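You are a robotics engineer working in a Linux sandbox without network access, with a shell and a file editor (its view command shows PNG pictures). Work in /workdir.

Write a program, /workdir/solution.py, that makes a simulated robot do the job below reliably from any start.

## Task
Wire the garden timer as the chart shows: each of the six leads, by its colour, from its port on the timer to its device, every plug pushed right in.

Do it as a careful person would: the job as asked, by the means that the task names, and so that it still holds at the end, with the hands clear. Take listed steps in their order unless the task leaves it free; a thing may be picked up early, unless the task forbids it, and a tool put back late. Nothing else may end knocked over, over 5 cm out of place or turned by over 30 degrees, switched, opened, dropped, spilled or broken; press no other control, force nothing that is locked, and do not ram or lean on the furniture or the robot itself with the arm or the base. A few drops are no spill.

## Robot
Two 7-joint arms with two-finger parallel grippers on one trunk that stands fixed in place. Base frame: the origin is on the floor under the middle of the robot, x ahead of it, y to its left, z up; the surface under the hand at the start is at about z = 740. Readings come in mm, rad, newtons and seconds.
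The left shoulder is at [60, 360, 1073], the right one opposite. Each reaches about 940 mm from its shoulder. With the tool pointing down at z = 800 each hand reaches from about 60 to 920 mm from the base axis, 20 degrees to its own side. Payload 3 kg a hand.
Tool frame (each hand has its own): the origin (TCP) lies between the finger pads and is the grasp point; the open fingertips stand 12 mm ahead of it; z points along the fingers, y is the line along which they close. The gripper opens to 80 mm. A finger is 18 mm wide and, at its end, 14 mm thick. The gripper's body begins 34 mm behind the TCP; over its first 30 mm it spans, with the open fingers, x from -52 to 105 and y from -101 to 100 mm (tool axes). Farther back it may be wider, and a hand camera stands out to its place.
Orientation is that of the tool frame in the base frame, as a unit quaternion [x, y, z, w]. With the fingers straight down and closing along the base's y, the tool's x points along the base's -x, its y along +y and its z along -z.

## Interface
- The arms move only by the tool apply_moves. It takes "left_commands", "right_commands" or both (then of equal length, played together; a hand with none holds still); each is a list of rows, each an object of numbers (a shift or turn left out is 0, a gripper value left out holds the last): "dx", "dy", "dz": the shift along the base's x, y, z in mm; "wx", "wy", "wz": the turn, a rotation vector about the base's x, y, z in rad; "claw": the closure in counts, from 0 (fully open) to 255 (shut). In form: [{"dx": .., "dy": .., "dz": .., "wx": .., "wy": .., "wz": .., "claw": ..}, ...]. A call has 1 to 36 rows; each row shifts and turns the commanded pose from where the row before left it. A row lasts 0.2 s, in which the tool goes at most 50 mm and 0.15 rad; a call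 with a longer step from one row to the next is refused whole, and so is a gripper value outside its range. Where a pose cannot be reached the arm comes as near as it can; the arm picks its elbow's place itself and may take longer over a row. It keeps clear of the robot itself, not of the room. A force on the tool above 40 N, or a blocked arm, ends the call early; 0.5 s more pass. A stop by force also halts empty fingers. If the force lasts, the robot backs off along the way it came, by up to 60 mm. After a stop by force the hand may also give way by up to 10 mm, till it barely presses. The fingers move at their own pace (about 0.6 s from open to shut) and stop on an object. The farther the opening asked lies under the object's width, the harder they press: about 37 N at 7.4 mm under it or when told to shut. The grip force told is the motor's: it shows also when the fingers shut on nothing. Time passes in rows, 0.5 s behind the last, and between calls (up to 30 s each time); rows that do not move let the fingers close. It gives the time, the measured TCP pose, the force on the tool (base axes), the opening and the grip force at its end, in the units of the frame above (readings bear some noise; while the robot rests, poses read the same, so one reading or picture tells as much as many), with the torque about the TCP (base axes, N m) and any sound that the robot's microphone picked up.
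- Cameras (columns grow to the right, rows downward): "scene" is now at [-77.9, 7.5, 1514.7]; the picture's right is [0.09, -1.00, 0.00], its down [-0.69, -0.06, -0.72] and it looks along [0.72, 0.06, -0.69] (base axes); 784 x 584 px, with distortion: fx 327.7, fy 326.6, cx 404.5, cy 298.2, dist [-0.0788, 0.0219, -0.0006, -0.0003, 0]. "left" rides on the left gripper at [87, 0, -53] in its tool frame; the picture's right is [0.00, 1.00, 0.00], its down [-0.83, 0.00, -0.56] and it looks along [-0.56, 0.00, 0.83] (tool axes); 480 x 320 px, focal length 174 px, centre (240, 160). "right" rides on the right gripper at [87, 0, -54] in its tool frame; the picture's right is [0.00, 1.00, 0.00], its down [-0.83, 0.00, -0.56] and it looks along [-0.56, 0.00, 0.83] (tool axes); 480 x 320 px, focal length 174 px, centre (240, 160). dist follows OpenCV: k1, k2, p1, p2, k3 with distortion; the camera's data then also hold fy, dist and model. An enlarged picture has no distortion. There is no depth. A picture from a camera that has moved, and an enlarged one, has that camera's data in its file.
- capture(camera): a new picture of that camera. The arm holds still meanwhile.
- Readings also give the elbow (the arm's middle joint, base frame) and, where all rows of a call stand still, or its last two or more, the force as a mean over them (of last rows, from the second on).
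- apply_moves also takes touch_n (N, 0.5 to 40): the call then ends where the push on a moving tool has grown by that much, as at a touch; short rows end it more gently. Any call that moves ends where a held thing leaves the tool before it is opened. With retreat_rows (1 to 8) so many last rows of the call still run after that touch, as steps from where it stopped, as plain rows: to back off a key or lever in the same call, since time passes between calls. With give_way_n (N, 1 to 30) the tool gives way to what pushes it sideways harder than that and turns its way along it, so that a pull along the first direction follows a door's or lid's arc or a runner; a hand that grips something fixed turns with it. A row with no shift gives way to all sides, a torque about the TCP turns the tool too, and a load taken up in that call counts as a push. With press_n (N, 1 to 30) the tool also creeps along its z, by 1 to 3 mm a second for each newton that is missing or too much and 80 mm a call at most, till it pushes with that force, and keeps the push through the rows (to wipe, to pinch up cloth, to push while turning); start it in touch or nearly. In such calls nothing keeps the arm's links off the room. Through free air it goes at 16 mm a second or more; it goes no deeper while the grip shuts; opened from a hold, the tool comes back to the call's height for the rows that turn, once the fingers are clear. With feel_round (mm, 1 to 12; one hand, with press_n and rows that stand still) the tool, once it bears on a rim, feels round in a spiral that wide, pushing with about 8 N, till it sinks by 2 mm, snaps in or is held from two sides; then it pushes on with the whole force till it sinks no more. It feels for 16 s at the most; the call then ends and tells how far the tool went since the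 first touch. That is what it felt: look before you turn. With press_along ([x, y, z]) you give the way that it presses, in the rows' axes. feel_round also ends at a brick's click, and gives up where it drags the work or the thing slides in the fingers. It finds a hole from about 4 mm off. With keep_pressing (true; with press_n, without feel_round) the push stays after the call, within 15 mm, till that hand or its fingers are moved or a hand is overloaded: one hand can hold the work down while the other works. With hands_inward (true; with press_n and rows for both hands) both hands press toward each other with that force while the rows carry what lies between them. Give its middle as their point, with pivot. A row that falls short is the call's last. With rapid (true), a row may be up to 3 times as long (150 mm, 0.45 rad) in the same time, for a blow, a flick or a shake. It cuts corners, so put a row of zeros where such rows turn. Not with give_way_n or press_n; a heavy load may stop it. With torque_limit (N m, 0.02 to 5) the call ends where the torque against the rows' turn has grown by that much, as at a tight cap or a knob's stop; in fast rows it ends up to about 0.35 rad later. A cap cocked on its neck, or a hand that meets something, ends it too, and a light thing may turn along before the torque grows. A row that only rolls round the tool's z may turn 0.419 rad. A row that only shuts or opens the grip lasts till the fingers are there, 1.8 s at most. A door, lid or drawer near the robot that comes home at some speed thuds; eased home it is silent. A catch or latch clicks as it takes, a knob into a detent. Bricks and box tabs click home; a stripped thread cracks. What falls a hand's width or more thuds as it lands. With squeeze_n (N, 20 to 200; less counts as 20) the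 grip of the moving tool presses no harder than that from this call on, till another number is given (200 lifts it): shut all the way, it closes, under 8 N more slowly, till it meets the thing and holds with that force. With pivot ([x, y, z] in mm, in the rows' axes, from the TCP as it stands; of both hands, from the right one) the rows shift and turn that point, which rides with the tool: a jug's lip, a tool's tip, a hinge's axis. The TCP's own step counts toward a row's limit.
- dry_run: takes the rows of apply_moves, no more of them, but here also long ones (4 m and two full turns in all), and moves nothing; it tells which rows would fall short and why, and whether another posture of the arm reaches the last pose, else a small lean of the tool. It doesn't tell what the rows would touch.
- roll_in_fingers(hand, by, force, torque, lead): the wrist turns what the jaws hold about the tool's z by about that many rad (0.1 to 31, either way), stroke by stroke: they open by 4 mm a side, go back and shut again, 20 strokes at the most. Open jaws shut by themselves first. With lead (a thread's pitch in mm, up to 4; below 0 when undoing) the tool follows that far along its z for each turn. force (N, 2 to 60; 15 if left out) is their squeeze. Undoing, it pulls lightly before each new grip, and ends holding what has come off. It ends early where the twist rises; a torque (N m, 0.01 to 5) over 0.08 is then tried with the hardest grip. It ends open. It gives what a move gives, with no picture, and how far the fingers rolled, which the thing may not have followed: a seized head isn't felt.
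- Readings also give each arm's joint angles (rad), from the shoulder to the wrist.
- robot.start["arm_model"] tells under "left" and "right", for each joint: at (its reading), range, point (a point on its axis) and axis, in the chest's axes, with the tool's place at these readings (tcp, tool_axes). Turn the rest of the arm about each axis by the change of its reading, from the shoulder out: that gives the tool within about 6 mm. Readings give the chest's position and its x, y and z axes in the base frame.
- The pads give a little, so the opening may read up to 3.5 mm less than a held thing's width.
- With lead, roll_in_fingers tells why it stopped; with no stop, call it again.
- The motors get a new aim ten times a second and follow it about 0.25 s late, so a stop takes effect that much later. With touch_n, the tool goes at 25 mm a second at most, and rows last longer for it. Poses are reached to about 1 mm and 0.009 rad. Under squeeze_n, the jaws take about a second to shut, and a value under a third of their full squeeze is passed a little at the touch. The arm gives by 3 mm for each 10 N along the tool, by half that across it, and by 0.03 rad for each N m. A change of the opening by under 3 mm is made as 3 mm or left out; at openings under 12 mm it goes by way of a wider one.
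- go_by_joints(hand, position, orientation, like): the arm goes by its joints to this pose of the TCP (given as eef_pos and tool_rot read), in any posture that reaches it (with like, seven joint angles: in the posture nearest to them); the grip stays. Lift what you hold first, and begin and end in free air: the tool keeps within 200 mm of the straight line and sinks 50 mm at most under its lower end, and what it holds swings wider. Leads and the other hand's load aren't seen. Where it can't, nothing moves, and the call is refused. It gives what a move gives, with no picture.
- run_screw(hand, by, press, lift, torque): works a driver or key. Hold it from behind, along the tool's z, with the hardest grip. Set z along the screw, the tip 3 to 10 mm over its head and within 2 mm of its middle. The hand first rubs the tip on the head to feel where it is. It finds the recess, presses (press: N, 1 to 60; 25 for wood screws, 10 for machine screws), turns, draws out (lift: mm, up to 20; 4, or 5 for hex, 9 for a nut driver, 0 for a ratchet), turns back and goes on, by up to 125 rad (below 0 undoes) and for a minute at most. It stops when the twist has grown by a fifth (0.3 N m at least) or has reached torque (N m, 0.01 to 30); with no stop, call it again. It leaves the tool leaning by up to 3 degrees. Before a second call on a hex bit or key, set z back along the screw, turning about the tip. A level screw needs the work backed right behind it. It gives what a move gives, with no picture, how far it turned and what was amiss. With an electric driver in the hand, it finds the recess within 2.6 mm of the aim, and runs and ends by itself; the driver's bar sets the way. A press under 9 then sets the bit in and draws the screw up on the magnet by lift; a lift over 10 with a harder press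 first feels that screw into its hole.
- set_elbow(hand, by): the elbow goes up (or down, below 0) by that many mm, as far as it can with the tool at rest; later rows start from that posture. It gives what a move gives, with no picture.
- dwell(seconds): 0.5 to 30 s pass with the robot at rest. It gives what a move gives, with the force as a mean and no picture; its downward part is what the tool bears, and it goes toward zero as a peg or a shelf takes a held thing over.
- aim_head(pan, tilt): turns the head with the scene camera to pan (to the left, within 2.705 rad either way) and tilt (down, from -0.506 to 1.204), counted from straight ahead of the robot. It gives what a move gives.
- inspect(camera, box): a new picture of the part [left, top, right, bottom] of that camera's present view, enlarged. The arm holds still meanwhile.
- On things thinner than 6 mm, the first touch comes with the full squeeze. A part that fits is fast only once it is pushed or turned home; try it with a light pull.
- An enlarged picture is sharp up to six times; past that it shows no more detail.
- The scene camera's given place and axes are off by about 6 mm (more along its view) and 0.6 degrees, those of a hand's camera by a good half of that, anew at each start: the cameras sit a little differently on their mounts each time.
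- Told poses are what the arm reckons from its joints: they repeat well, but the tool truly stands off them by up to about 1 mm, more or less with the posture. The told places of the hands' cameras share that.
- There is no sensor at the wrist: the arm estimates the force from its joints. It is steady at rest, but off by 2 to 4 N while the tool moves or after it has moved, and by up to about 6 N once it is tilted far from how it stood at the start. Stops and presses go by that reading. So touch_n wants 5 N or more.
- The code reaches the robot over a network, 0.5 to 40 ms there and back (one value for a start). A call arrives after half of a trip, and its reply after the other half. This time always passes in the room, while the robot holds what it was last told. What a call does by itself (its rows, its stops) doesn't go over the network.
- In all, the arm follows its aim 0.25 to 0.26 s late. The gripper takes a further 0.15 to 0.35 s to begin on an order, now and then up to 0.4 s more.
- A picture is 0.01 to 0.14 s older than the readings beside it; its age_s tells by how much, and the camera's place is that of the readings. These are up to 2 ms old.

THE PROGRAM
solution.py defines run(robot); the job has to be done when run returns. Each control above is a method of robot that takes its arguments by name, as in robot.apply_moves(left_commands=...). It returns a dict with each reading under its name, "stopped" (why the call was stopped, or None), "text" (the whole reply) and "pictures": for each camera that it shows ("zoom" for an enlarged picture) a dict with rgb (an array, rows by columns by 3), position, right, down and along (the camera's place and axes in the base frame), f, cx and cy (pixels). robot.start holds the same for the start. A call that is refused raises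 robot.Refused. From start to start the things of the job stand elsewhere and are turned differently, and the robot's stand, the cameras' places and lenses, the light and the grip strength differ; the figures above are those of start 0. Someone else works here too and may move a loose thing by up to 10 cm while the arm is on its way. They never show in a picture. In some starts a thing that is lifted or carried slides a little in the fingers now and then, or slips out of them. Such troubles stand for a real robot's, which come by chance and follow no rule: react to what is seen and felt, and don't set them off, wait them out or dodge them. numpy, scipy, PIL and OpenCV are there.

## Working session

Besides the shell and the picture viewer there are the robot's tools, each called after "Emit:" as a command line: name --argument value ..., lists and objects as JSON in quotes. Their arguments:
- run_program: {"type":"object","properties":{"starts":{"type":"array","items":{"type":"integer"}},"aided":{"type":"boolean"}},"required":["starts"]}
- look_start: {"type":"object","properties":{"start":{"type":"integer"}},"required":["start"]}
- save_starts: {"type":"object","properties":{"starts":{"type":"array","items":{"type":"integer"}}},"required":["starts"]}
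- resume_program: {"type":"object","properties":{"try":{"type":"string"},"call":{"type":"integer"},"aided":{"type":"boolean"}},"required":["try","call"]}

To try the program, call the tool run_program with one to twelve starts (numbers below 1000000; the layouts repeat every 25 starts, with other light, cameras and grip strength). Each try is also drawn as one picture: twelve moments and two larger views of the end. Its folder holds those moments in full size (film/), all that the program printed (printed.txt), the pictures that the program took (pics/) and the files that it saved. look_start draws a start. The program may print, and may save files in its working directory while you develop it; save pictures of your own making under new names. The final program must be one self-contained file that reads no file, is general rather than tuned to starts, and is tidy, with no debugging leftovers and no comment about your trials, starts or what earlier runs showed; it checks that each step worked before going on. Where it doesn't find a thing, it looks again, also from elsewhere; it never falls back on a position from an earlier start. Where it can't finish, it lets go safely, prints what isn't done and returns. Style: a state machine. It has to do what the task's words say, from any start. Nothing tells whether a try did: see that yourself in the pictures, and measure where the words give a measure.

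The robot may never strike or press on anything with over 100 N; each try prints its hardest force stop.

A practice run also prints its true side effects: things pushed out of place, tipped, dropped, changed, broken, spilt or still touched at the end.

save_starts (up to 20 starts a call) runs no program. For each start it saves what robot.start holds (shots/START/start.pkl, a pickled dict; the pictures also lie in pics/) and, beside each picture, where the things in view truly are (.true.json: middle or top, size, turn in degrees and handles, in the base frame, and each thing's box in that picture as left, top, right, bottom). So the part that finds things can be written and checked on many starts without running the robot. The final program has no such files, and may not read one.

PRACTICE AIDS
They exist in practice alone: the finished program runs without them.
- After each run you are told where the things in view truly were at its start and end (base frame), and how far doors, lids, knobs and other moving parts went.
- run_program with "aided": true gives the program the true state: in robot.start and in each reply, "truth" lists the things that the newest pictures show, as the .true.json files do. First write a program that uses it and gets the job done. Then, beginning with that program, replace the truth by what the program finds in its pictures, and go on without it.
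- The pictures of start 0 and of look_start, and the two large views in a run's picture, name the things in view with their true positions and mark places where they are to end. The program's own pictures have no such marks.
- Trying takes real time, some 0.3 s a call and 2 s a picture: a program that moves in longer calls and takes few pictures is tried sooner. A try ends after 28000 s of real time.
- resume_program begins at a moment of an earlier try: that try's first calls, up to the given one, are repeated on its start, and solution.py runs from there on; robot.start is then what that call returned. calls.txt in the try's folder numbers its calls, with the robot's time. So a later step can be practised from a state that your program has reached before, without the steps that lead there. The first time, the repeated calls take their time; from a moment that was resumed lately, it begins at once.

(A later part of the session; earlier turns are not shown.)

View /workdir/dev/v/a.png

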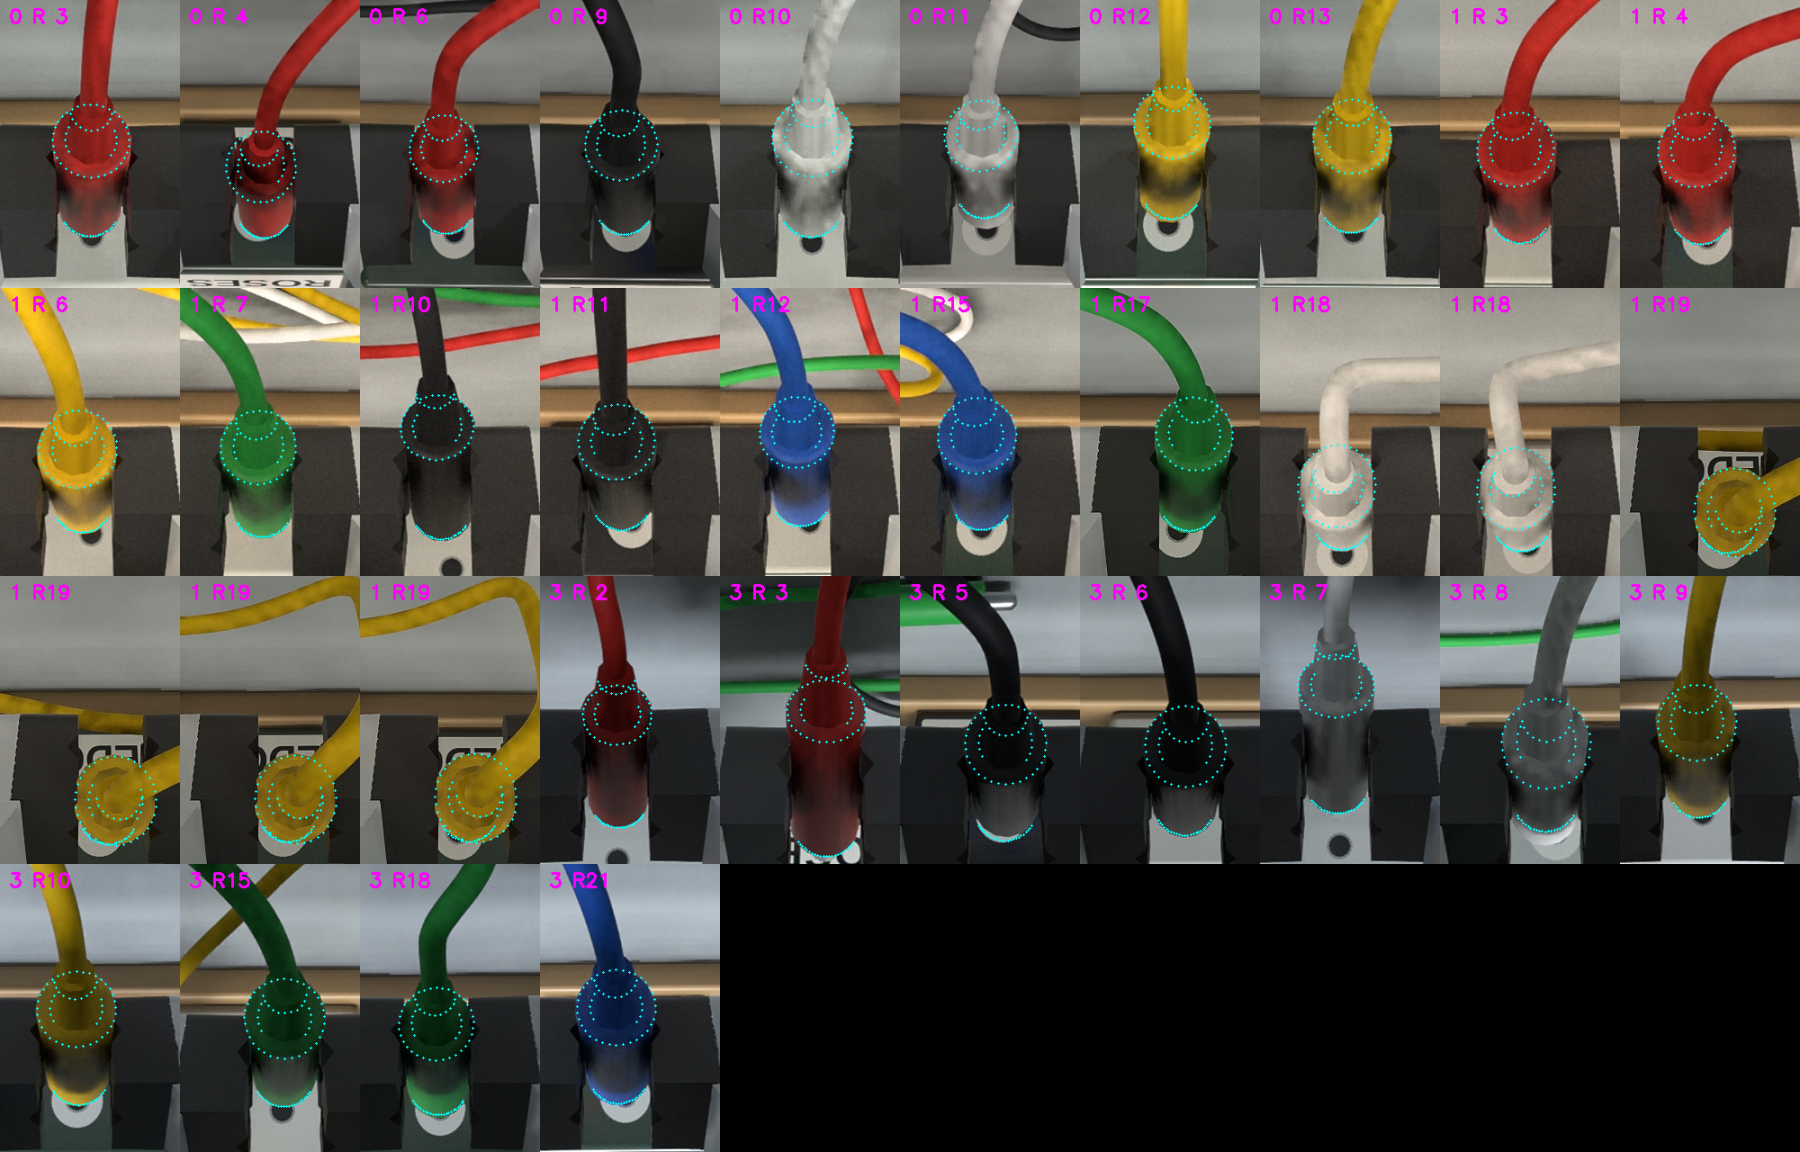

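```bash
cd /workdir && ls -la . dev && wc -l dev/p*.py dev/hook.py && cat dev/p1.py
```

```text
.:
total 100
drwxr-xr-x  7 agent agent  4096 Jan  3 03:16 .
drwxr-xr-x 22 root  root   4096 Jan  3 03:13 ..
drwxr-xr-x  3 agent agent  4096 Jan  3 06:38 dev
drwxr-xr-x  2 agent agent  4096 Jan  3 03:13 pics
drwxr-xr-x 20 agent agent  4096 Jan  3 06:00 runs
drwxr-xr-x 14 agent agent  4096 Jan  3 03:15 shots
-rw-r--r--  1 agent agent 70329 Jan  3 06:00 solution.py
drwxr-xr-x  3 agent agent  4096 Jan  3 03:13 start0

dev:
total 184
drwxr-xr-x 3 agent agent  4096 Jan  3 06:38 .
drwxr-xr-x 7 agent agent  4096 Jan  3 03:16 ..
-rw-r--r-- 1 agent agent  2549 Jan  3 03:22 ba.py
-rw-r--r-- 1 agent agent   666 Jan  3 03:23 ba0.pkl
-rw-r--r-- 1 agent agent  2136 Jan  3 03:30 base.py
-rwxr-xr-x 1 agent agent  1154 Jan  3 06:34 brief.sh
-rw-r--r-- 1 agent agent   806 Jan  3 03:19 e1.py
-rw-r--r-- 1 agent agent  1665 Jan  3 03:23 e2.py
-rw-r--r-- 1 agent agent  2193 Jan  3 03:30 e3.py
-rw-r--r-- 1 agent agent  2774 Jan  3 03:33 e4.py
-rw-r--r-- 1 agent agent  2079 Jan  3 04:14 e5.py
-rw-r--r-- 1 agent agent  7370 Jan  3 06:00 hook.py
-rw-r--r-- 1 agent agent   625 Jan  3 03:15 m1.py
-rwxr-xr-x 1 agent agent   244 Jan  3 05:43 mk.sh
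-rw-r--r-- 1 agent agent  2120 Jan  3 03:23 ms.py
-rw-r--r-- 1 agent agent   569 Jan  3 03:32 ms2.py
-rw-r--r-- 1 agent agent  1411 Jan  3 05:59 off.py
-rw-r--r-- 1 agent agent 14482 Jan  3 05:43 p1.py
-rw-r--r-- 1 agent agent 16227 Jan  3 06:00 p2.py
-rw-r--r-- 1 agent agent 10512 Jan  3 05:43 p3.py
-rw-r--r-- 1 agent agent 21717 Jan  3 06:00 p4.py
-rw-r--r-- 1 agent agent   350 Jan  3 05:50 show.py
-rw-r--r-- 1 agent agent   945 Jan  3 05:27 t1.py
-rw-r--r-- 1 agent agent  1948 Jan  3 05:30 t2.py
-rw-r--r-- 1 agent agent   203 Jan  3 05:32 t3.py
-rw-r--r-- 1 agent agent   892 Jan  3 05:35 t4.py
-rw-r--r-- 1 agent agent   270 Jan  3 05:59 t5.py
-rw-r--r-- 1 agent agent   496 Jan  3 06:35 t6.py
-rw-r--r-- 1 agent agent  3893 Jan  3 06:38 t7.py
-rw-r--r-- 1 agent agent  1221 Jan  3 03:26 td.py
-rw-r--r-- 1 agent agent  1138 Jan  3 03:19 util.py
drwxr-xr-x 2 agent agent  4096 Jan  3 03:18 v
  324 dev/p1.py
  300 dev/p2.py
  191 dev/p3.py
  414 dev/p4.py
  131 dev/hook.py
 1360 total
"""Wire the garden timer: plug both ends of the six leads into the sockets that the chart names.

All work is done in the board's frame: its origin lies on the table under the middle of the
timer's front, x points into the sockets, y runs along them to the left, z is up. Units: mm, degrees.
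"""
import itertools
from collections import namedtuple

import cv2
import numpy as np
from scipy.optimize import least_squares
from scipy.spatial.transform import Rotation

# The board: each socket's place along its front, and the chart.
SOCKETS = {'HEDGE': 325, 'LAWN': 247, 'BEANS': 169, 'ZONE 1': 90, 'ZONE 2': 54, 'ZONE 3': 18,
           'ZONE 4': -18, 'RAIN': -54, 'POWER': -90, '24 V': -169, 'ROSES': -247, 'SENSOR': -325}
CHART = {'green': ('ZONE 1', 'LAWN'), 'yellow': ('ZONE 2', 'HEDGE'), 'red': ('ZONE 3', 'ROSES'),
         'blue': ('ZONE 4', 'BEANS'), 'white': ('RAIN', 'SENSOR'), 'black': ('POWER', '24 V')}
COLOURS = list(CHART)
COLOUR_OF = {socket: colour for colour, pair in CHART.items() for socket in pair}
SOCKET_Z = 48.0
HOLES = np.array([[0.0, y, SOCKET_Z] for y in SOCKETS.values()])

# A plug, measured along its axis from the middle of its body.
RADIUS, HALF_BODY, PIN_END, TAIL_END = 6.0, 15.5, 24.0, -26.0

# The robot.
TABLE_Z = 740.0
SIDE = {'left': 1, 'right': -1}
OTHER = {'left': 'right', 'right': 'left'}
SHOULDER = np.array([60.0, 360.0, 1073.0])
PARK = np.array([450.0, 470.0, 1000.0])
TOOL_DOWN = np.diag([-1.0, 1.0, -1.0])
ROW_MM, ROW_RAD, MAX_ROWS = 45.0, 0.14, 36
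STIFFNESS = 3.3  # N for each mm that the arm gives


class Setback(Exception):
    """A step did not work; the text says what was seen or felt."""


# ---------------------------------------------------------------- geometry

def unit(v):
    return v / np.linalg.norm(v)


def wrap(angle):
    return (angle + 180.0) % 360.0 - 180.0


def direction(heading, pitch=0.0):
    heading, pitch = np.radians(heading), np.radians(pitch)
    return np.array([np.cos(heading) * np.cos(pitch), np.sin(heading) * np.cos(pitch), np.sin(pitch)])


def tool_axes(yaw, tilt=0.0, roll=0.0):
    """Fingers down and the camera behind; tilt points the fingers ahead, roll to the left."""
    return Rotation.from_euler('ZXY', np.transpose([yaw, roll, -tilt]), degrees=True).as_matrix() @ TOOL_DOWN


def pose(point, yaw=0.0, tilt=0.0, roll=0.0):
    return np.array([*point, yaw, tilt, roll], float)


def raised(target, by):
    return target + [0, 0, by, 0, 0, 0]


def box_corners(xs, ys, zs):
    return np.array(list(itertools.product(xs, ys, zs)), float)


def disc(radius):
    return cv2.getStructuringElement(cv2.MORPH_ELLIPSE, (2 * radius + 1, 2 * radius + 1))


class Frame:
    """A frame that stands upright in the base frame."""

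    def __init__(self, origin=(0.0, 0.0, TABLE_Z), yaw=0.0):
        self.origin, self.yaw = np.array(origin, float), yaw
        self.axes = Rotation.from_euler('z', yaw, degrees=True).as_matrix()

    def from_base(self, points):
        return (points - self.origin) @ self.axes

    def to_base(self, points):
        return points @ self.axes.T + self.origin


class View:
    """A picture with its camera's place in a frame; fix corrects the mount and the focal length."""

    def __init__(self, picture, frame, fix):
        told = np.column_stack([picture['right'], picture['down'], picture['along']])
        self.picture, self.rgb = picture, picture['rgb']
        self.position = frame.from_base(picture['position'] + told @ fix[:3])
        self.axes = frame.axes.T @ told @ Rotation.from_rotvec(fix[3:6]).as_matrix()
        self.f = picture['f'] * (1 + fix[6])
        self.centre = np.array([picture['cx'], picture['cy']]) - 0.5
        self.size = np.array(self.rgb.shape[1::-1])

    def depth(self, points):
        return (points - self.position) @ self.axes[:, 2]

    def project(self, points):
        local = (points - self.position) @ self.axes
        return self.centre + self.f * local[..., :2] / np.maximum(local[..., 2:], 1.0)

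    def sample(self, points, image=None):
        """The picture's values at a grid of points, and which of the points it shows."""
        uv = np.clip(self.project(points), -10, 5000).astype(np.float32)
        shown = np.all((uv >= 0) & (uv <= self.size - 1), axis=-1)
        image = self.rgb if image is None else image
        return cv2.remap(image, uv, None, cv2.INTER_LINEAR, borderMode=cv2.BORDER_REPLICATE), shown


def plane(xs, ys, zs):
    """A grid of points; one of the three coordinates is a single number."""
    return np.stack(np.meshgrid(xs, ys, zs, indexing='ij'), axis=-1).squeeze().astype(np.float32)


# ---------------------------------------------------------------- the robot

class Rig:
    """Moves, readings and pictures, all in the present frame."""

    def __init__(self, robot):
        self.robot, self.reading, self.frame = robot, robot.start, Frame()
        self.fix = {camera: np.zeros(7) for camera in ('scene', *SIDE)}
        self.yaw = dict.fromkeys(SIDE, 0.0)
        self.lens = dict(robot.start['pictures'])
        self.mount = {}
        for hand in SIDE:
            view = self.view(hand, self.lens[hand])
            tcp, axes = self.tool(hand)
            self.mount[hand] = (view.position - tcp) @ axes, axes.T @ view.axes

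    def tool(self, hand):
        axes = self.frame.axes.T @ Rotation.from_quat(self.reading[hand + '_tool_rot']).as_matrix()
        return self.frame.from_base(np.array(self.reading[hand + '_eef_pos'])), axes

    def pose(self, hand):
        tcp, axes = self.tool(hand)
        yaw, roll, lean = Rotation.from_matrix(axes @ TOOL_DOWN).as_euler('ZXY', degrees=True)
        return pose(tcp, self.yaw[hand] + wrap(yaw - self.yaw[hand]), -lean, roll)

    def force(self, hand):
        return np.array(self.reading[hand + '_contact_force']) @ self.frame.axes

    def gap(self, hand):
        return self.reading[hand + '_finger_gap']

    def shoulder(self, hand):
        return self.frame.from_base(SHOULDER * [1, SIDE[hand], 1])

    def parked(self, hand):
        return pose(self.frame.from_base(PARK * [1, SIDE[hand], 1]))

    def row(self, shift=(0, 0, 0), turn=(0, 0, 0)):
        values = np.concatenate([self.frame.axes @ shift, self.frame.axes @ turn])
        return dict(zip(('dx', 'dy', 'dz', 'wx', 'wy', 'wz'), map(float, values)))

    def rows_through(self, hand, targets, step):
        rows, last = [], self.pose(hand)
        for target in targets:
            change = target - last
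            count = max(np.linalg.norm(change[:3]) / step, np.radians(np.abs(change[3:]).sum()) / ROW_RAD)
            count = max(1, int(np.ceil(count)))
            for stage in np.linspace(last, target, count + 1)[1:]:
                turn = Rotation.from_matrix(tool_axes(*stage[3:]) @ tool_axes(*last[3:]).T).as_rotvec()
                rows.append(self.row(stage[:3] - last[:3], turn))
                last = stage
        return rows

    def play(self, rows, **options):
        """Plays the rows of one or both hands; tells why the arms stopped early, if they did."""
        length = max(map(len, rows.values()))
        rows = {hand: own + [self.row()] * (length - len(own)) for hand, own in rows.items()}
        for first in range(0, length, MAX_ROWS):
            part = {hand + '_commands': own[first:first + MAX_ROWS] for hand, own in rows.items()}
            self.reading = self.robot.apply_moves(**part, **options)
            for hand in rows:
                turned = sum(row['wz'] for row in part[hand + '_commands'])
                self.yaw[hand] += np.degrees(turned) / 2
                self.yaw[hand] = self.pose(hand)[3]
            if self.reading['stopped']:
                break
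        return self.reading['stopped']

    def move(self, hand, *targets, gap=None, step=ROW_MM, **options):
        """Takes one hand through the poses, with the fingers going to the gap if one is given."""
        rows = self.rows_through(hand, targets, step) + [self.row()]
        if gap is not None:
            rows[0]['claw'] = claw_for(gap)
        return self.play({hand: rows}, **options)

    def move_both(self, ways, gap=None):
        rows = {hand: self.rows_through(hand, way, ROW_MM) + [self.row()] for hand, way in ways.items()}
        if gap is not None:
            for own in rows.values():
                own[0]['claw'] = claw_for(gap)
        if self.play(rows):
            raise Setback('an arm was stopped on its way: ' + self.reading['stopped'])

    def shift(self, hand, by, step, rest=1, **options):
        """Moves the commanded place, which under load differs from the measured one."""
        count = max(1, int(np.ceil(np.linalg.norm(by) / step)))
        return self.play({hand: [self.row(np.array(by) / count)] * count + [self.row()] * rest}, **options)

    def miss(self, hand, target):
        """How far the hand is from a pose; a degree counts like a millimetre."""
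        return np.linalg.norm(self.pose(hand) - target)

    def set_gap(self, hand, gap):
        self.play({hand: [dict(self.row(), claw=claw_for(gap))]})

    def view(self, camera, picture):
        return View(picture, self.frame, self.fix[camera])

    def aim_head(self, pan, tilt):
        self.reading = self.robot.aim_head(pan=float(pan), tilt=float(tilt))
        self.lens['scene'] = self.robot.capture(camera='scene')['pictures']['scene']

    def look(self, camera, points):
        """An enlarged picture of the part of the camera's view that holds these points."""
        lens = self.view(camera, self.lens[camera])
        if camera in SIDE:
            tcp, axes = self.tool(camera)
            lens.position, lens.axes = tcp + axes @ self.mount[camera][0], axes @ self.mount[camera][1]
        rays = (lens.project(np.array(points, float)) - lens.centre) / lens.f
        k1, k2 = self.lens[camera].get('dist', (0, 0))[:2]
        spread = np.minimum((rays ** 2).sum(axis=1, keepdims=True), 2.0)
        uv = np.clip(lens.centre + lens.f * rays * (1 + k1 * spread + k2 * spread ** 2), 0, lens.size)
        size = lens.size * np.clip((np.ptp(uv, axis=0) / lens.size).max(), 1 / 6, 1)
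        corner = np.clip((uv.min(axis=0) + uv.max(axis=0) - size) / 2, 0, lens.size - size)
        box = [int(round(v)) for v in (*corner, *(corner + size))]
        return self.view(camera, self.robot.inspect(camera=camera, box=box)['pictures']['zoom'])


def claw_for(gap):
    return int(round(255 * (1 - gap / 80.0)))


# ---------------------------------------------------------------- finding the board

def dark_dots(view, xs, ys):
    """Places at the sockets' height where the picture shows a small dark dot on a light ground."""
    grid = plane(xs, ys, SOCKET_Z)
    rgb, shown = view.sample(grid)
    grey = cv2.GaussianBlur(rgb.astype(np.float32).mean(axis=2), (0, 0), 1.0)
    ring = np.zeros((15, 15), np.uint8)
    cv2.ellipse(ring, (7, 7), (6, 7), 0, 0, 360, 1)
    contrast = 1 - grey / (cv2.erode(grey, ring) + 1)
    peaks = (contrast > 0.3) & (contrast == cv2.dilate(contrast, disc(4))) & shown
    return grid[peaks][:, :2]


def match_board(dots):
    """The board's frame, from the row of dots that is spaced like its sockets; None if there is none."""
    best, best_count = None, 8
    span = SOCKETS['ZONE 1'] - SOCKETS['POWER']
    for left, right in itertools.permutations(dots, 2):
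        along = (left - right) / span
        if abs(np.linalg.norm(along) - 1) < 0.04 and along[1] > 0.8:
            expected = (left + right) / 2 + HOLES[:, 1:2] * along
            count = (np.linalg.norm(expected[:, None] - dots, axis=2).min(axis=1) < 5).sum()
            if count > best_count:
                best_count = count
                best = Frame([*(left + right) / 2, TABLE_Z], np.degrees(np.arctan2(-along[0], along[1])))
    return best


def find_holes(view, doubt):
    """The pixels of the sockets that a view shows; doubt is how far off they may be, sideways and in height."""
    pitch, rim = 0.25, 24
    radii = np.hypot(*np.mgrid[-rim:rim + 1, -rim:rim + 1]) * pitch
    dot, within = np.clip(radii - 2.7, 0, 1).astype(np.float32), (radii < 6).astype(np.float32)
    ys, zs = (np.arange(-reach / pitch - rim, reach / pitch + rim + 1) * pitch for reach in doubt)
    grey = view.rgb.astype(np.float32).mean(axis=2)
    likeness = {}
    for index, hole in enumerate(HOLES):
        patch, shown = view.sample(hole + plane(0, ys, zs), grey)
        if shown.mean() > 0.4 and view.f / view.depth(hole) > 1.0:
            match = np.nan_to_num(cv2.matchTemplate(patch, dot, cv2.TM_CCOEFF_NORMED, mask=within), posinf=0)
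            whole = cv2.erode(shown.astype(np.uint8), np.ones(dot.shape, np.uint8))[rim:-rim, rim:-rim]
            likeness[index] = np.clip(match, 0, 1) * whole
    if not likeness:
        return []
    ys, zs = ys[rim:-rim], zs[rim:-rim]
    votes = sum(cv2.dilate(match, disc(10)) ** 6 for match in likeness.values())
    common = np.unravel_index(cv2.GaussianBlur(votes, (0, 0), 4).argmax(), votes.shape)
    near = np.hypot(ys[:, None] - ys[common[0]], zs - zs[common[1]]) < 5
    found = []
    for index, match in likeness.items():
        row, column = np.unravel_index((match * near).argmax(), match.shape)
        if match[row, column] > 0.88:
            found.append((index, view.project(HOLES[index] + [0, ys[row], zs[column]])))
    return found


def adjust(rig, sightings):
    """Fits the board's place and all cameras' errors to the sightings; gives the typical miss in mm."""
    cameras = list(rig.fix)
    spread = np.concatenate([[6, 6, 12, .012, .012, .012, .01] if c == 'scene' else [4, 4, 6, .006, .006, .006, .01]
                             for c in cameras])

    def unpack(values):
        return Frame(values[:3], values[3]), dict(zip(cameras, (values[4:] * spread).reshape(-1, 7)))

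    def misses(values):
        frame, fix = unpack(values)
        parts = []
        for camera, picture, found in sightings:
            view, holes = View(picture, frame, fix[camera]), HOLES[[index for index, _ in found]]
            parts.append(((view.project(holes) - [uv for _, uv in found]) * view.depth(holes)[:, None] / view.f).ravel())
        return np.concatenate(parts)

    first = np.concatenate([rig.frame.origin, [rig.frame.yaw], np.zeros(len(spread))])
    fit = least_squares(lambda v: np.concatenate([misses(v) / 0.5, v[4:], [v[2] - TABLE_Z]]), first,
                        loss='soft_l1', x_scale='jac')
    rig.frame, rig.fix = unpack(fit.x)
    return np.median(np.abs(misses(fit.x)))
```

```bash
cd /workdir && cat dev/p2.py
```

```text
# ---------------------------------------------------------------- seeing the leads

Plug = namedtuple('Plug', 'colour centre heading pitch score')
HUES = {'red': (335, 18), 'yellow': (36, 72), 'green': (85, 175), 'blue': (190, 260)}
UNSEEN, OFF_TABLE = 255, 128


def bit(colour):
    return 1 << COLOURS.index(colour)


GREYS = bit('black') | bit('white')  # these tell only against the table


def finger_solids(gap):
    """The corners of the convex parts of both fingers, in the tool's frame."""
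    tip = box_corners((-9, 9), (gap / 2, gap / 2 + 14), (-6, 12))
    arm = np.vstack([box_corners((-9, 9), (gap / 2 + 8, gap / 2 + 14), (-6,)),
                     box_corners((-11, 11), (gap / 2 + 10, gap / 2 + 26), (-22, -36))])
    return [solid * [1, side, 1] for solid in (tip, arm) for side in (1, -1)]


def hand_mask(view, tcp, axes, gap, margin):
    """Where a hand camera's picture shows the hand itself."""
    mask = np.zeros(view.rgb.shape[:2], np.uint8)
    for solid in finger_solids(gap) + [box_corners((-52, 22), (-100, 100), (-34, -50))]:
        outline = cv2.convexHull(np.clip(view.project(tcp + solid @ axes.T), -4000, 4000).astype(np.int32))
        cv2.fillConvexPoly(mask, outline, 1)
    return cv2.dilate(mask, disc(max(1, int(margin * view.f / view.depth(tcp))))) > 0


def table_points(view):
    """The point of the table's plane behind each pixel."""
    uv = np.stack(np.meshgrid(*map(np.arange, view.size)), axis=-1)
    rays = (np.dstack([(uv - view.centre) / view.f, np.ones(uv.shape[:2])]) @ view.axes.T).astype(np.float32)
    return view.position + rays * (view.position[2] / np.maximum(-rays[..., 2:], 0.02))


def ground_colour(rgb, on_table, sigma):
    """The bare table's colour at each pixel, with its soft shadows."""
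    size = rgb.shape[1::-1]
    small_size = (size[0] // 4, size[1] // 4)
    small = cv2.resize(rgb, small_size, interpolation=cv2.INTER_AREA)
    usable = cv2.resize(on_table.astype(np.float32), small_size, interpolation=cv2.INTER_AREA) > 0.99
    overall = np.median(small[usable] if usable.sum() > 50 else small.reshape(-1, 3), axis=0)
    ground = np.broadcast_to(overall, small.shape)
    for width, band in ((2.5, 0.35), (1.4, 0.22), (1.0, 0.16), (1.0, 0.13)):
        ratio = np.log(small / ground)
        weight = (usable & (np.abs(ratio.mean(axis=2)) < band) & (np.ptp(ratio, axis=2) < 0.16)).astype(np.float32)
        spread = min(width * sigma / 4, 25)
        total = cv2.GaussianBlur(small * weight[..., None], (0, 0), spread) + 0.01 * ground
        ground = total / (cv2.GaussianBlur(weight, (0, 0), spread)[..., None] + 0.01)
    return cv2.resize(ground.astype(np.float32), size, interpolation=cv2.INTER_LINEAR)


class Sight:
    """A view sorted pixel by pixel: a bit for each lead's colour, and one where the table isn't behind."""

    def __init__(self, view, edge, hand=None):
        self.view = view
        self.hand = np.zeros(view.rgb.shape[:2], bool) if hand is None else hand_mask(view, *hand, margin=1.2)
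        points = table_points(view)
        on_table = (points[..., 0] > edge + 2) & (points[..., 0] < -13) & (np.abs(points[..., 1]) < 560) & ~self.hand
        middle = points[tuple(view.size[::-1] // 2)]
        self.scale = view.f / min(np.linalg.norm(middle - view.position), 2.5 * view.position[2])
        rgb = cv2.GaussianBlur(view.rgb.astype(np.float32), (0, 0), 0.7) + 4
        self.ratio = rgb / ground_colour(rgb, on_table, 11 * self.scale)
        hue, saturation, value = cv2.split(cv2.cvtColor(self.ratio, cv2.COLOR_RGB2HSV))
        self.light = self.ratio.mean(axis=2)
        vivid = (saturation > 0.36) & (value > 0.5)
        self.masks = {colour: vivid & ((hue - low) % 360 < (high - low) % 360) for colour, (low, high) in HUES.items()}
        self.masks['white'] = (saturation < 0.2) & (self.light > 1.2)
        self.masks['black'] = (saturation < 0.36) & (value < 0.57)
        bits = sum(mask.astype(np.uint8) * np.uint8(bit(colour)) for colour, mask in self.masks.items())
        bits = widened(bits, max(1, round(0.6 * self.scale))) | widened(bits & np.uint8(GREYS), round(1 + 0.8 * self.scale))
        self.bits = np.where(on_table, bits, bits & ~np.uint8(GREYS) | np.uint8(OFF_TABLE))
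        self.bits[self.hand] = UNSEEN
        self.soft = {}

    def likeness(self, colour):
        if colour not in self.soft:
            mask = self.masks[colour].astype(np.float32)
            if colour in ('black', 'white'):
                mask[self.hand] = 0.5 if colour == 'black' else mask[self.hand]
            self.soft[colour] = cv2.GaussianBlur(mask, (0, 0), max(0.8, 0.45 * self.scale))
        return self.soft[colour]


def widened(bits, radius):
    return sum(cv2.dilate(bits & np.uint8(bit(colour)), disc(radius)) for colour in COLOURS)


def plug_outline():
    """Points on a plug's outline: along the axis, across it, toward the eye; and the way out at each."""
    points = []
    for side in (1, -1):
        points += [(along, side * RADIUS, 0, 0, side, 0) for along in np.linspace(-14.5, 14, 8)]
        points += [(along, side * width, 0, 0, side, 0) for along, width in ((-20, 3.6), (-23, 3.3), (-25.5, 3.05))]
        points += [(along, side * 2.0, 0, 0, side, 0) for along in (-30, -34)]
        for end, angles in ((1, (8, 22, 36, 50, 64)), (-1, (48, 58, 68))):
            for across, up in zip(np.sin(np.radians(angles)), np.cos(np.radians(angles))):
                points.append((end * HALF_BODY, side * RADIUS * across, RADIUS * up, end, side * across * 0.5, up * 0.5))
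    return np.array(points)


OUTLINE = plug_outline()
REAR_OUTLINE = OUTLINE[(OUTLINE[:, 0] < -9) & (OUTLINE[:, 0] > -31)]


def outline_scores(sights, colour, poses, band, outline=OUTLINE):
    """How well plugs at these poses (x, y, z, heading, pitch) fill the colour's outline in the sights."""
    centre, axis = poses[:, None, :3], direction(poses[:, 3], poses[:, 4]).T[:, None]
    scores, weights = np.zeros(len(poses)), np.zeros(len(poses))
    for sight in sights:
        eye = sight.view.position - centre
        ahead = (eye * axis).sum(axis=2, keepdims=True)
        toward = eye - ahead * axis
        toward = toward / np.linalg.norm(toward, axis=2, keepdims=True)
        across = np.cross(axis, toward)
        bulge = toward * np.sign(outline[:, 3:4]) * np.sign(outline[:, :1] - ahead)
        rim = centre + outline[:, :1] * axis + outline[:, 1:2] * across + outline[:, 2:3] * bulge
        out = outline[:, 3:4] * axis + outline[:, 4:5] * across + outline[:, 5:] * bulge
        inner, shown = sight.view.sample(rim - min(band, 2.0) * out, sight.likeness(colour))
        outer, also = sight.view.sample(rim + band * out, sight.likeness(colour))
        seen = shown & also
        scores += ((inner - outer) * seen).sum(axis=1)
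        weights += np.maximum(seen.sum(axis=1), 0.8 * len(outline) * (seen[:1].mean() > 0.3))
    return scores / np.maximum(weights, 1)


def fit_plug(sights, guess, spread, bands=(2.5, 1.2)):
    """The plug near the guess; spread is the doubt along, across, up, in heading and in pitch."""
    axes = Frame(yaw=guess.heading).axes
    first = np.array([*guess.centre, guess.heading, guess.pitch])
    spread, rng = np.array(spread, float), np.random.default_rng(0)

    def poses(steps):
        shifts = steps * spread
        return first + np.column_stack([shifts[:, :3] @ axes.T, shifts[:, 3:]])

    mean, cloud = np.zeros(5), np.eye(5)
    for band in bands:
        for _ in range(5):
            steps = mean + np.vstack([np.zeros(5), rng.normal(size=(300, 5)) @ np.linalg.cholesky(cloud).T])
            merit = outline_scores(sights, guess.colour, poses(steps), band) - 0.012 * (steps ** 2).sum(axis=1)
            best = steps[np.argsort(-merit)[:24]]
            cloud = (best - mean).T @ (best - mean) / len(best) + 1e-4 * np.eye(5)
            mean = best.mean(axis=0)
    found = poses(mean[None])
    return Plug(guess.colour, found[0, :3], wrap(found[0, 3]), found[0, 4],
                outline_scores(sights, guess.colour, found, 2.0)[0])


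def seen_in_socket(sights, colour, y):
    """How clearly the sights show a plug of this colour in the socket at y, and how far it stands out."""
    outs = np.arange(-3.0, 9.1, 0.25)
    poses = np.array([[-HALF_BODY - out, y + side, SOCKET_Z, 0, 0] for out in outs for side in (-1, -0.5, 0, 0.5, 1)])
    scores = outline_scores(sights, colour, poses, 1.5, REAR_OUTLINE).reshape(len(outs), -1).max(axis=1)
    return scores.max(), outs[scores.argmax()]


class TableMap:
    """What lies before the board, level by level: the cells that the cameras agree to see in a lead's colour."""
    LEVELS = np.array([2.0, 6.0, 10.0, 14.0, 18.0, 23.0, 28.0, 33.0, 38.0, 43.0, 48.0, 53.0])

    def __init__(self, sights, low, high):
        self.sights, self.low = sights, np.array(low, float)
        self.shape = tuple(np.round(np.subtract(high, low)).astype(int))
        eyes = {}
        for sight in sights:
            eyes.setdefault(tuple(np.round(sight.view.position)), []).append(sight)
        self.layers, self.solid = np.zeros((2, len(self.LEVELS), *self.shape), np.uint8)
        for index, level in enumerate(self.LEVELS):
            slices = np.array([np.bitwise_and.reduce([self.slice(sight, level) for sight in eye]) for eye in eyes.values()])
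            self.layers[index] = self.solid[index] = self.agreed(slices, level)
            if index >= 2:
                lying = np.array([self.lying_behind(eye[0].view.position, level) for eye in eyes.values()])
                self.solid[index] &= np.bitwise_or.reduce(np.where(slices == UNSEEN, 0, slices) & ~lying)
        shaded = cv2.dilate(np.bitwise_or.reduce(self.solid[:3]) & ~np.uint8(bit('black')), disc(4)) > 0
        self.solid[:2, shaded] &= ~np.uint8(bit('black'))
        bulk = cv2.morphologyEx(np.minimum(self.solid[1], 1), cv2.MORPH_OPEN, disc(5)) > 0
        self.solid[2, bulk] |= self.solid[1, bulk]

    @staticmethod
    def agreed(slices, level):
        """A cell has a colour if two eyes see that there and none sees past the cell."""
        layer = np.zeros(slices.shape[1:], np.uint8)
        for colour in COLOURS:
            blind = (slices & OFF_TABLE > 0) if bit(colour) & GREYS else (slices == UNSEEN)
            seen = (slices & bit(colour) > 0) & ~blind
            needed = np.clip((~blind).sum(axis=0), 1 if level < 8 else 2, 2)
            covered = blind | (slices & ~np.uint8(OFF_TABLE) > 0)
            layer[(seen.sum(axis=0) >= needed) & covered.all(axis=0)] |= bit(colour)
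        return layer

    def lying_behind(self, eye, level):
        """The leads on the table that an eye sees through each cell of a level: they explain its colour there."""
        behind = np.zeros(self.shape, np.uint8)
        for low, layer in zip(self.LEVELS[:2], self.layers[:2]):
            stretch = (eye[2] - low) / (eye[2] - level)
            warp = np.column_stack([stretch * np.eye(2), ((eye[:2] - self.low) * (1 - stretch))[::-1]])
            behind |= cv2.warpAffine(layer, warp, self.shape[::-1], flags=cv2.INTER_NEAREST | cv2.WARP_INVERSE_MAP)
        return widened(behind, 2)

    def slice(self, sight, level):
        view = sight.view
        lens = np.array([[view.f, 0, view.centre[0]], [0, view.f, view.centre[1]], [0, 0, 1]])
        onto = np.column_stack([[0, 1, 0], [1, 0, 0], np.append(self.low, level) - view.position])
        return cv2.warpPerspective(sight.bits, lens @ view.axes.T @ onto, self.shape[::-1],
                                   flags=cv2.INTER_NEAREST | cv2.WARP_INVERSE_MAP, borderValue=UNSEEN)

    def at(self, image, points, outside=0):
        cells = np.round(points[..., :2] - self.low).astype(int)
        inside = np.all((cells >= 0) & (cells < self.shape), axis=-1)
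        cells = np.clip(cells, 0, np.array(self.shape) - 1)
        return np.where(inside, image[..., cells[..., 0], cells[..., 1]], outside)

    def cells(self, colour):
        return np.any(self.solid & bit(colour), axis=0)

    def plugs(self, colour, most):
        """The loose plugs of one colour, the clearest first."""
        seeds = []
        for level, layer in zip(self.LEVELS[1:9], self.layers[1:9]):
            bulk = cv2.GaussianBlur((layer & bit(colour) > 0).astype(np.float32), (0, 0), 5)
            peaks = (bulk > 0.58) & (bulk == cv2.dilate(bulk, disc(6)))
            seeds += [(bulk[tuple(cell)] - level / 150, np.append(self.low + cell, level)) for cell in np.argwhere(peaks)]
        places = []
        for _, point in sorted(seeds, key=lambda seed: -seed[0]):
            if len(places) < 8 and all(np.linalg.norm(point - place) > 16 for place in places):
                places.append(point)
        found = []
        for plug in sorted((self.plug_near(colour, place) for place in places), key=lambda plug: -plug.score):
            if plug.score > 0.5 and not any(overlap(plug, other) for other in found):
                found.append(plug)
        return found[:most]

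    def plug_near(self, colour, point):
        sights = [sight for sight in self.sights if sight.view.sample(point[None, None])[1].all()]
        poses = np.array([[*point + along * direction(heading), heading, 0]
                          for heading in range(0, 360, 10) for along in range(-12, 13, 4)])
        best = poses[outline_scores(sights, colour, poses, 3.0).argmax()]
        return fit_plug(sights, Plug(colour, best[:3], best[3], 0.0, 0.0), (3, 2.5, 2, 7, 3 if point[2] < 12 else 10))

    def trace(self, colour, start, heading):
        """Follows a cable from a point on; gives x, y and heading at every 5 mm of it."""
        own = cv2.GaussianBlur(self.cells(colour).astype(np.float32), (0, 0), 1.5)
        crossed = np.any(self.solid, axis=0) & ~self.cells(colour)
        gain = own + 0.3 * crossed - 0.4
        turns = np.arange(-24.0, 25.0, 6.0)
        paths, merits = np.array([[[*start[:2], heading]]]), np.zeros(1)
        best, best_merit = paths[0], 0.0
        for _ in range(85):
            headings = (paths[:, -1, 2:] + turns).ravel()
            ends = np.repeat(paths[:, -1, :2], len(turns), axis=0) + 5 * direction(headings, 0 * headings).T[:, :2]
            merits = (merits[:, None] - (turns / 45) ** 2).ravel() + self.at(gain, ends, -0.4)
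            order = np.argsort(-merits)
            _, distinct = np.unique(np.round(np.column_stack([ends / 2, headings / 10])[order]), axis=0, return_index=True)
            kept = order[np.sort(distinct)[:80]]
            steps = np.column_stack([ends, headings])[kept]
            paths, merits = np.concatenate([paths[kept // len(turns)], steps[:, None]], axis=1), merits[kept]
            if merits[0] > best_merit:
                best, best_merit = paths[0], merits[0]
            if merits[0] < best_merit - 3:
                break
        return best

    def height(self, colour, point):
        """The height of a lead where it passes over a point; None if it doesn't."""
        weights = (self.at(self.solid, np.append(point[:2], 0) + plane((-1, 0, 1), (-1, 0, 1), 0)) & bit(colour) > 0)
        weights = weights.sum(axis=(1, 2))
        if not weights.any():
            return None
        run = np.convolve(weights, [1, 1, 1], 'same').argmax()
        near = np.abs(np.arange(len(weights)) - run) <= 2
        return np.average(self.LEVELS[near], weights=weights[near])


def overlap(plug, other):
    offset = other.centre - plug.centre
    axis = direction(plug.heading, plug.pitch)
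    return np.linalg.norm(offset - np.clip(offset @ axis, -28, 22) * axis) < 9


def table_edge(views):
    """How far before the board the table ends: the first step in brightness that runs all along it."""
    xs = np.arange(-150.0, -350.0, -1.0)
    grid = plane(xs, np.arange(-450.0, 451.0, 3.0), 0)
    steps = []
    for view in views:
        rgb, shown = view.sample(grid)
        light = np.log(rgb.astype(np.float32).mean(axis=2) + 4)
        steps.append(np.where(shown[5:] & shown[:-5], np.abs(light[5:] - light[:-5]), 0))
    steps = np.percentile(np.max(steps, axis=0), 25, axis=1)
    if steps.max() < 0.06:
        raise Setback("the table's edge isn't seen")
    first = np.argmax(steps > 0.06)
    return xs[first + steps[first:first + 6].argmax()] - 2.5
```

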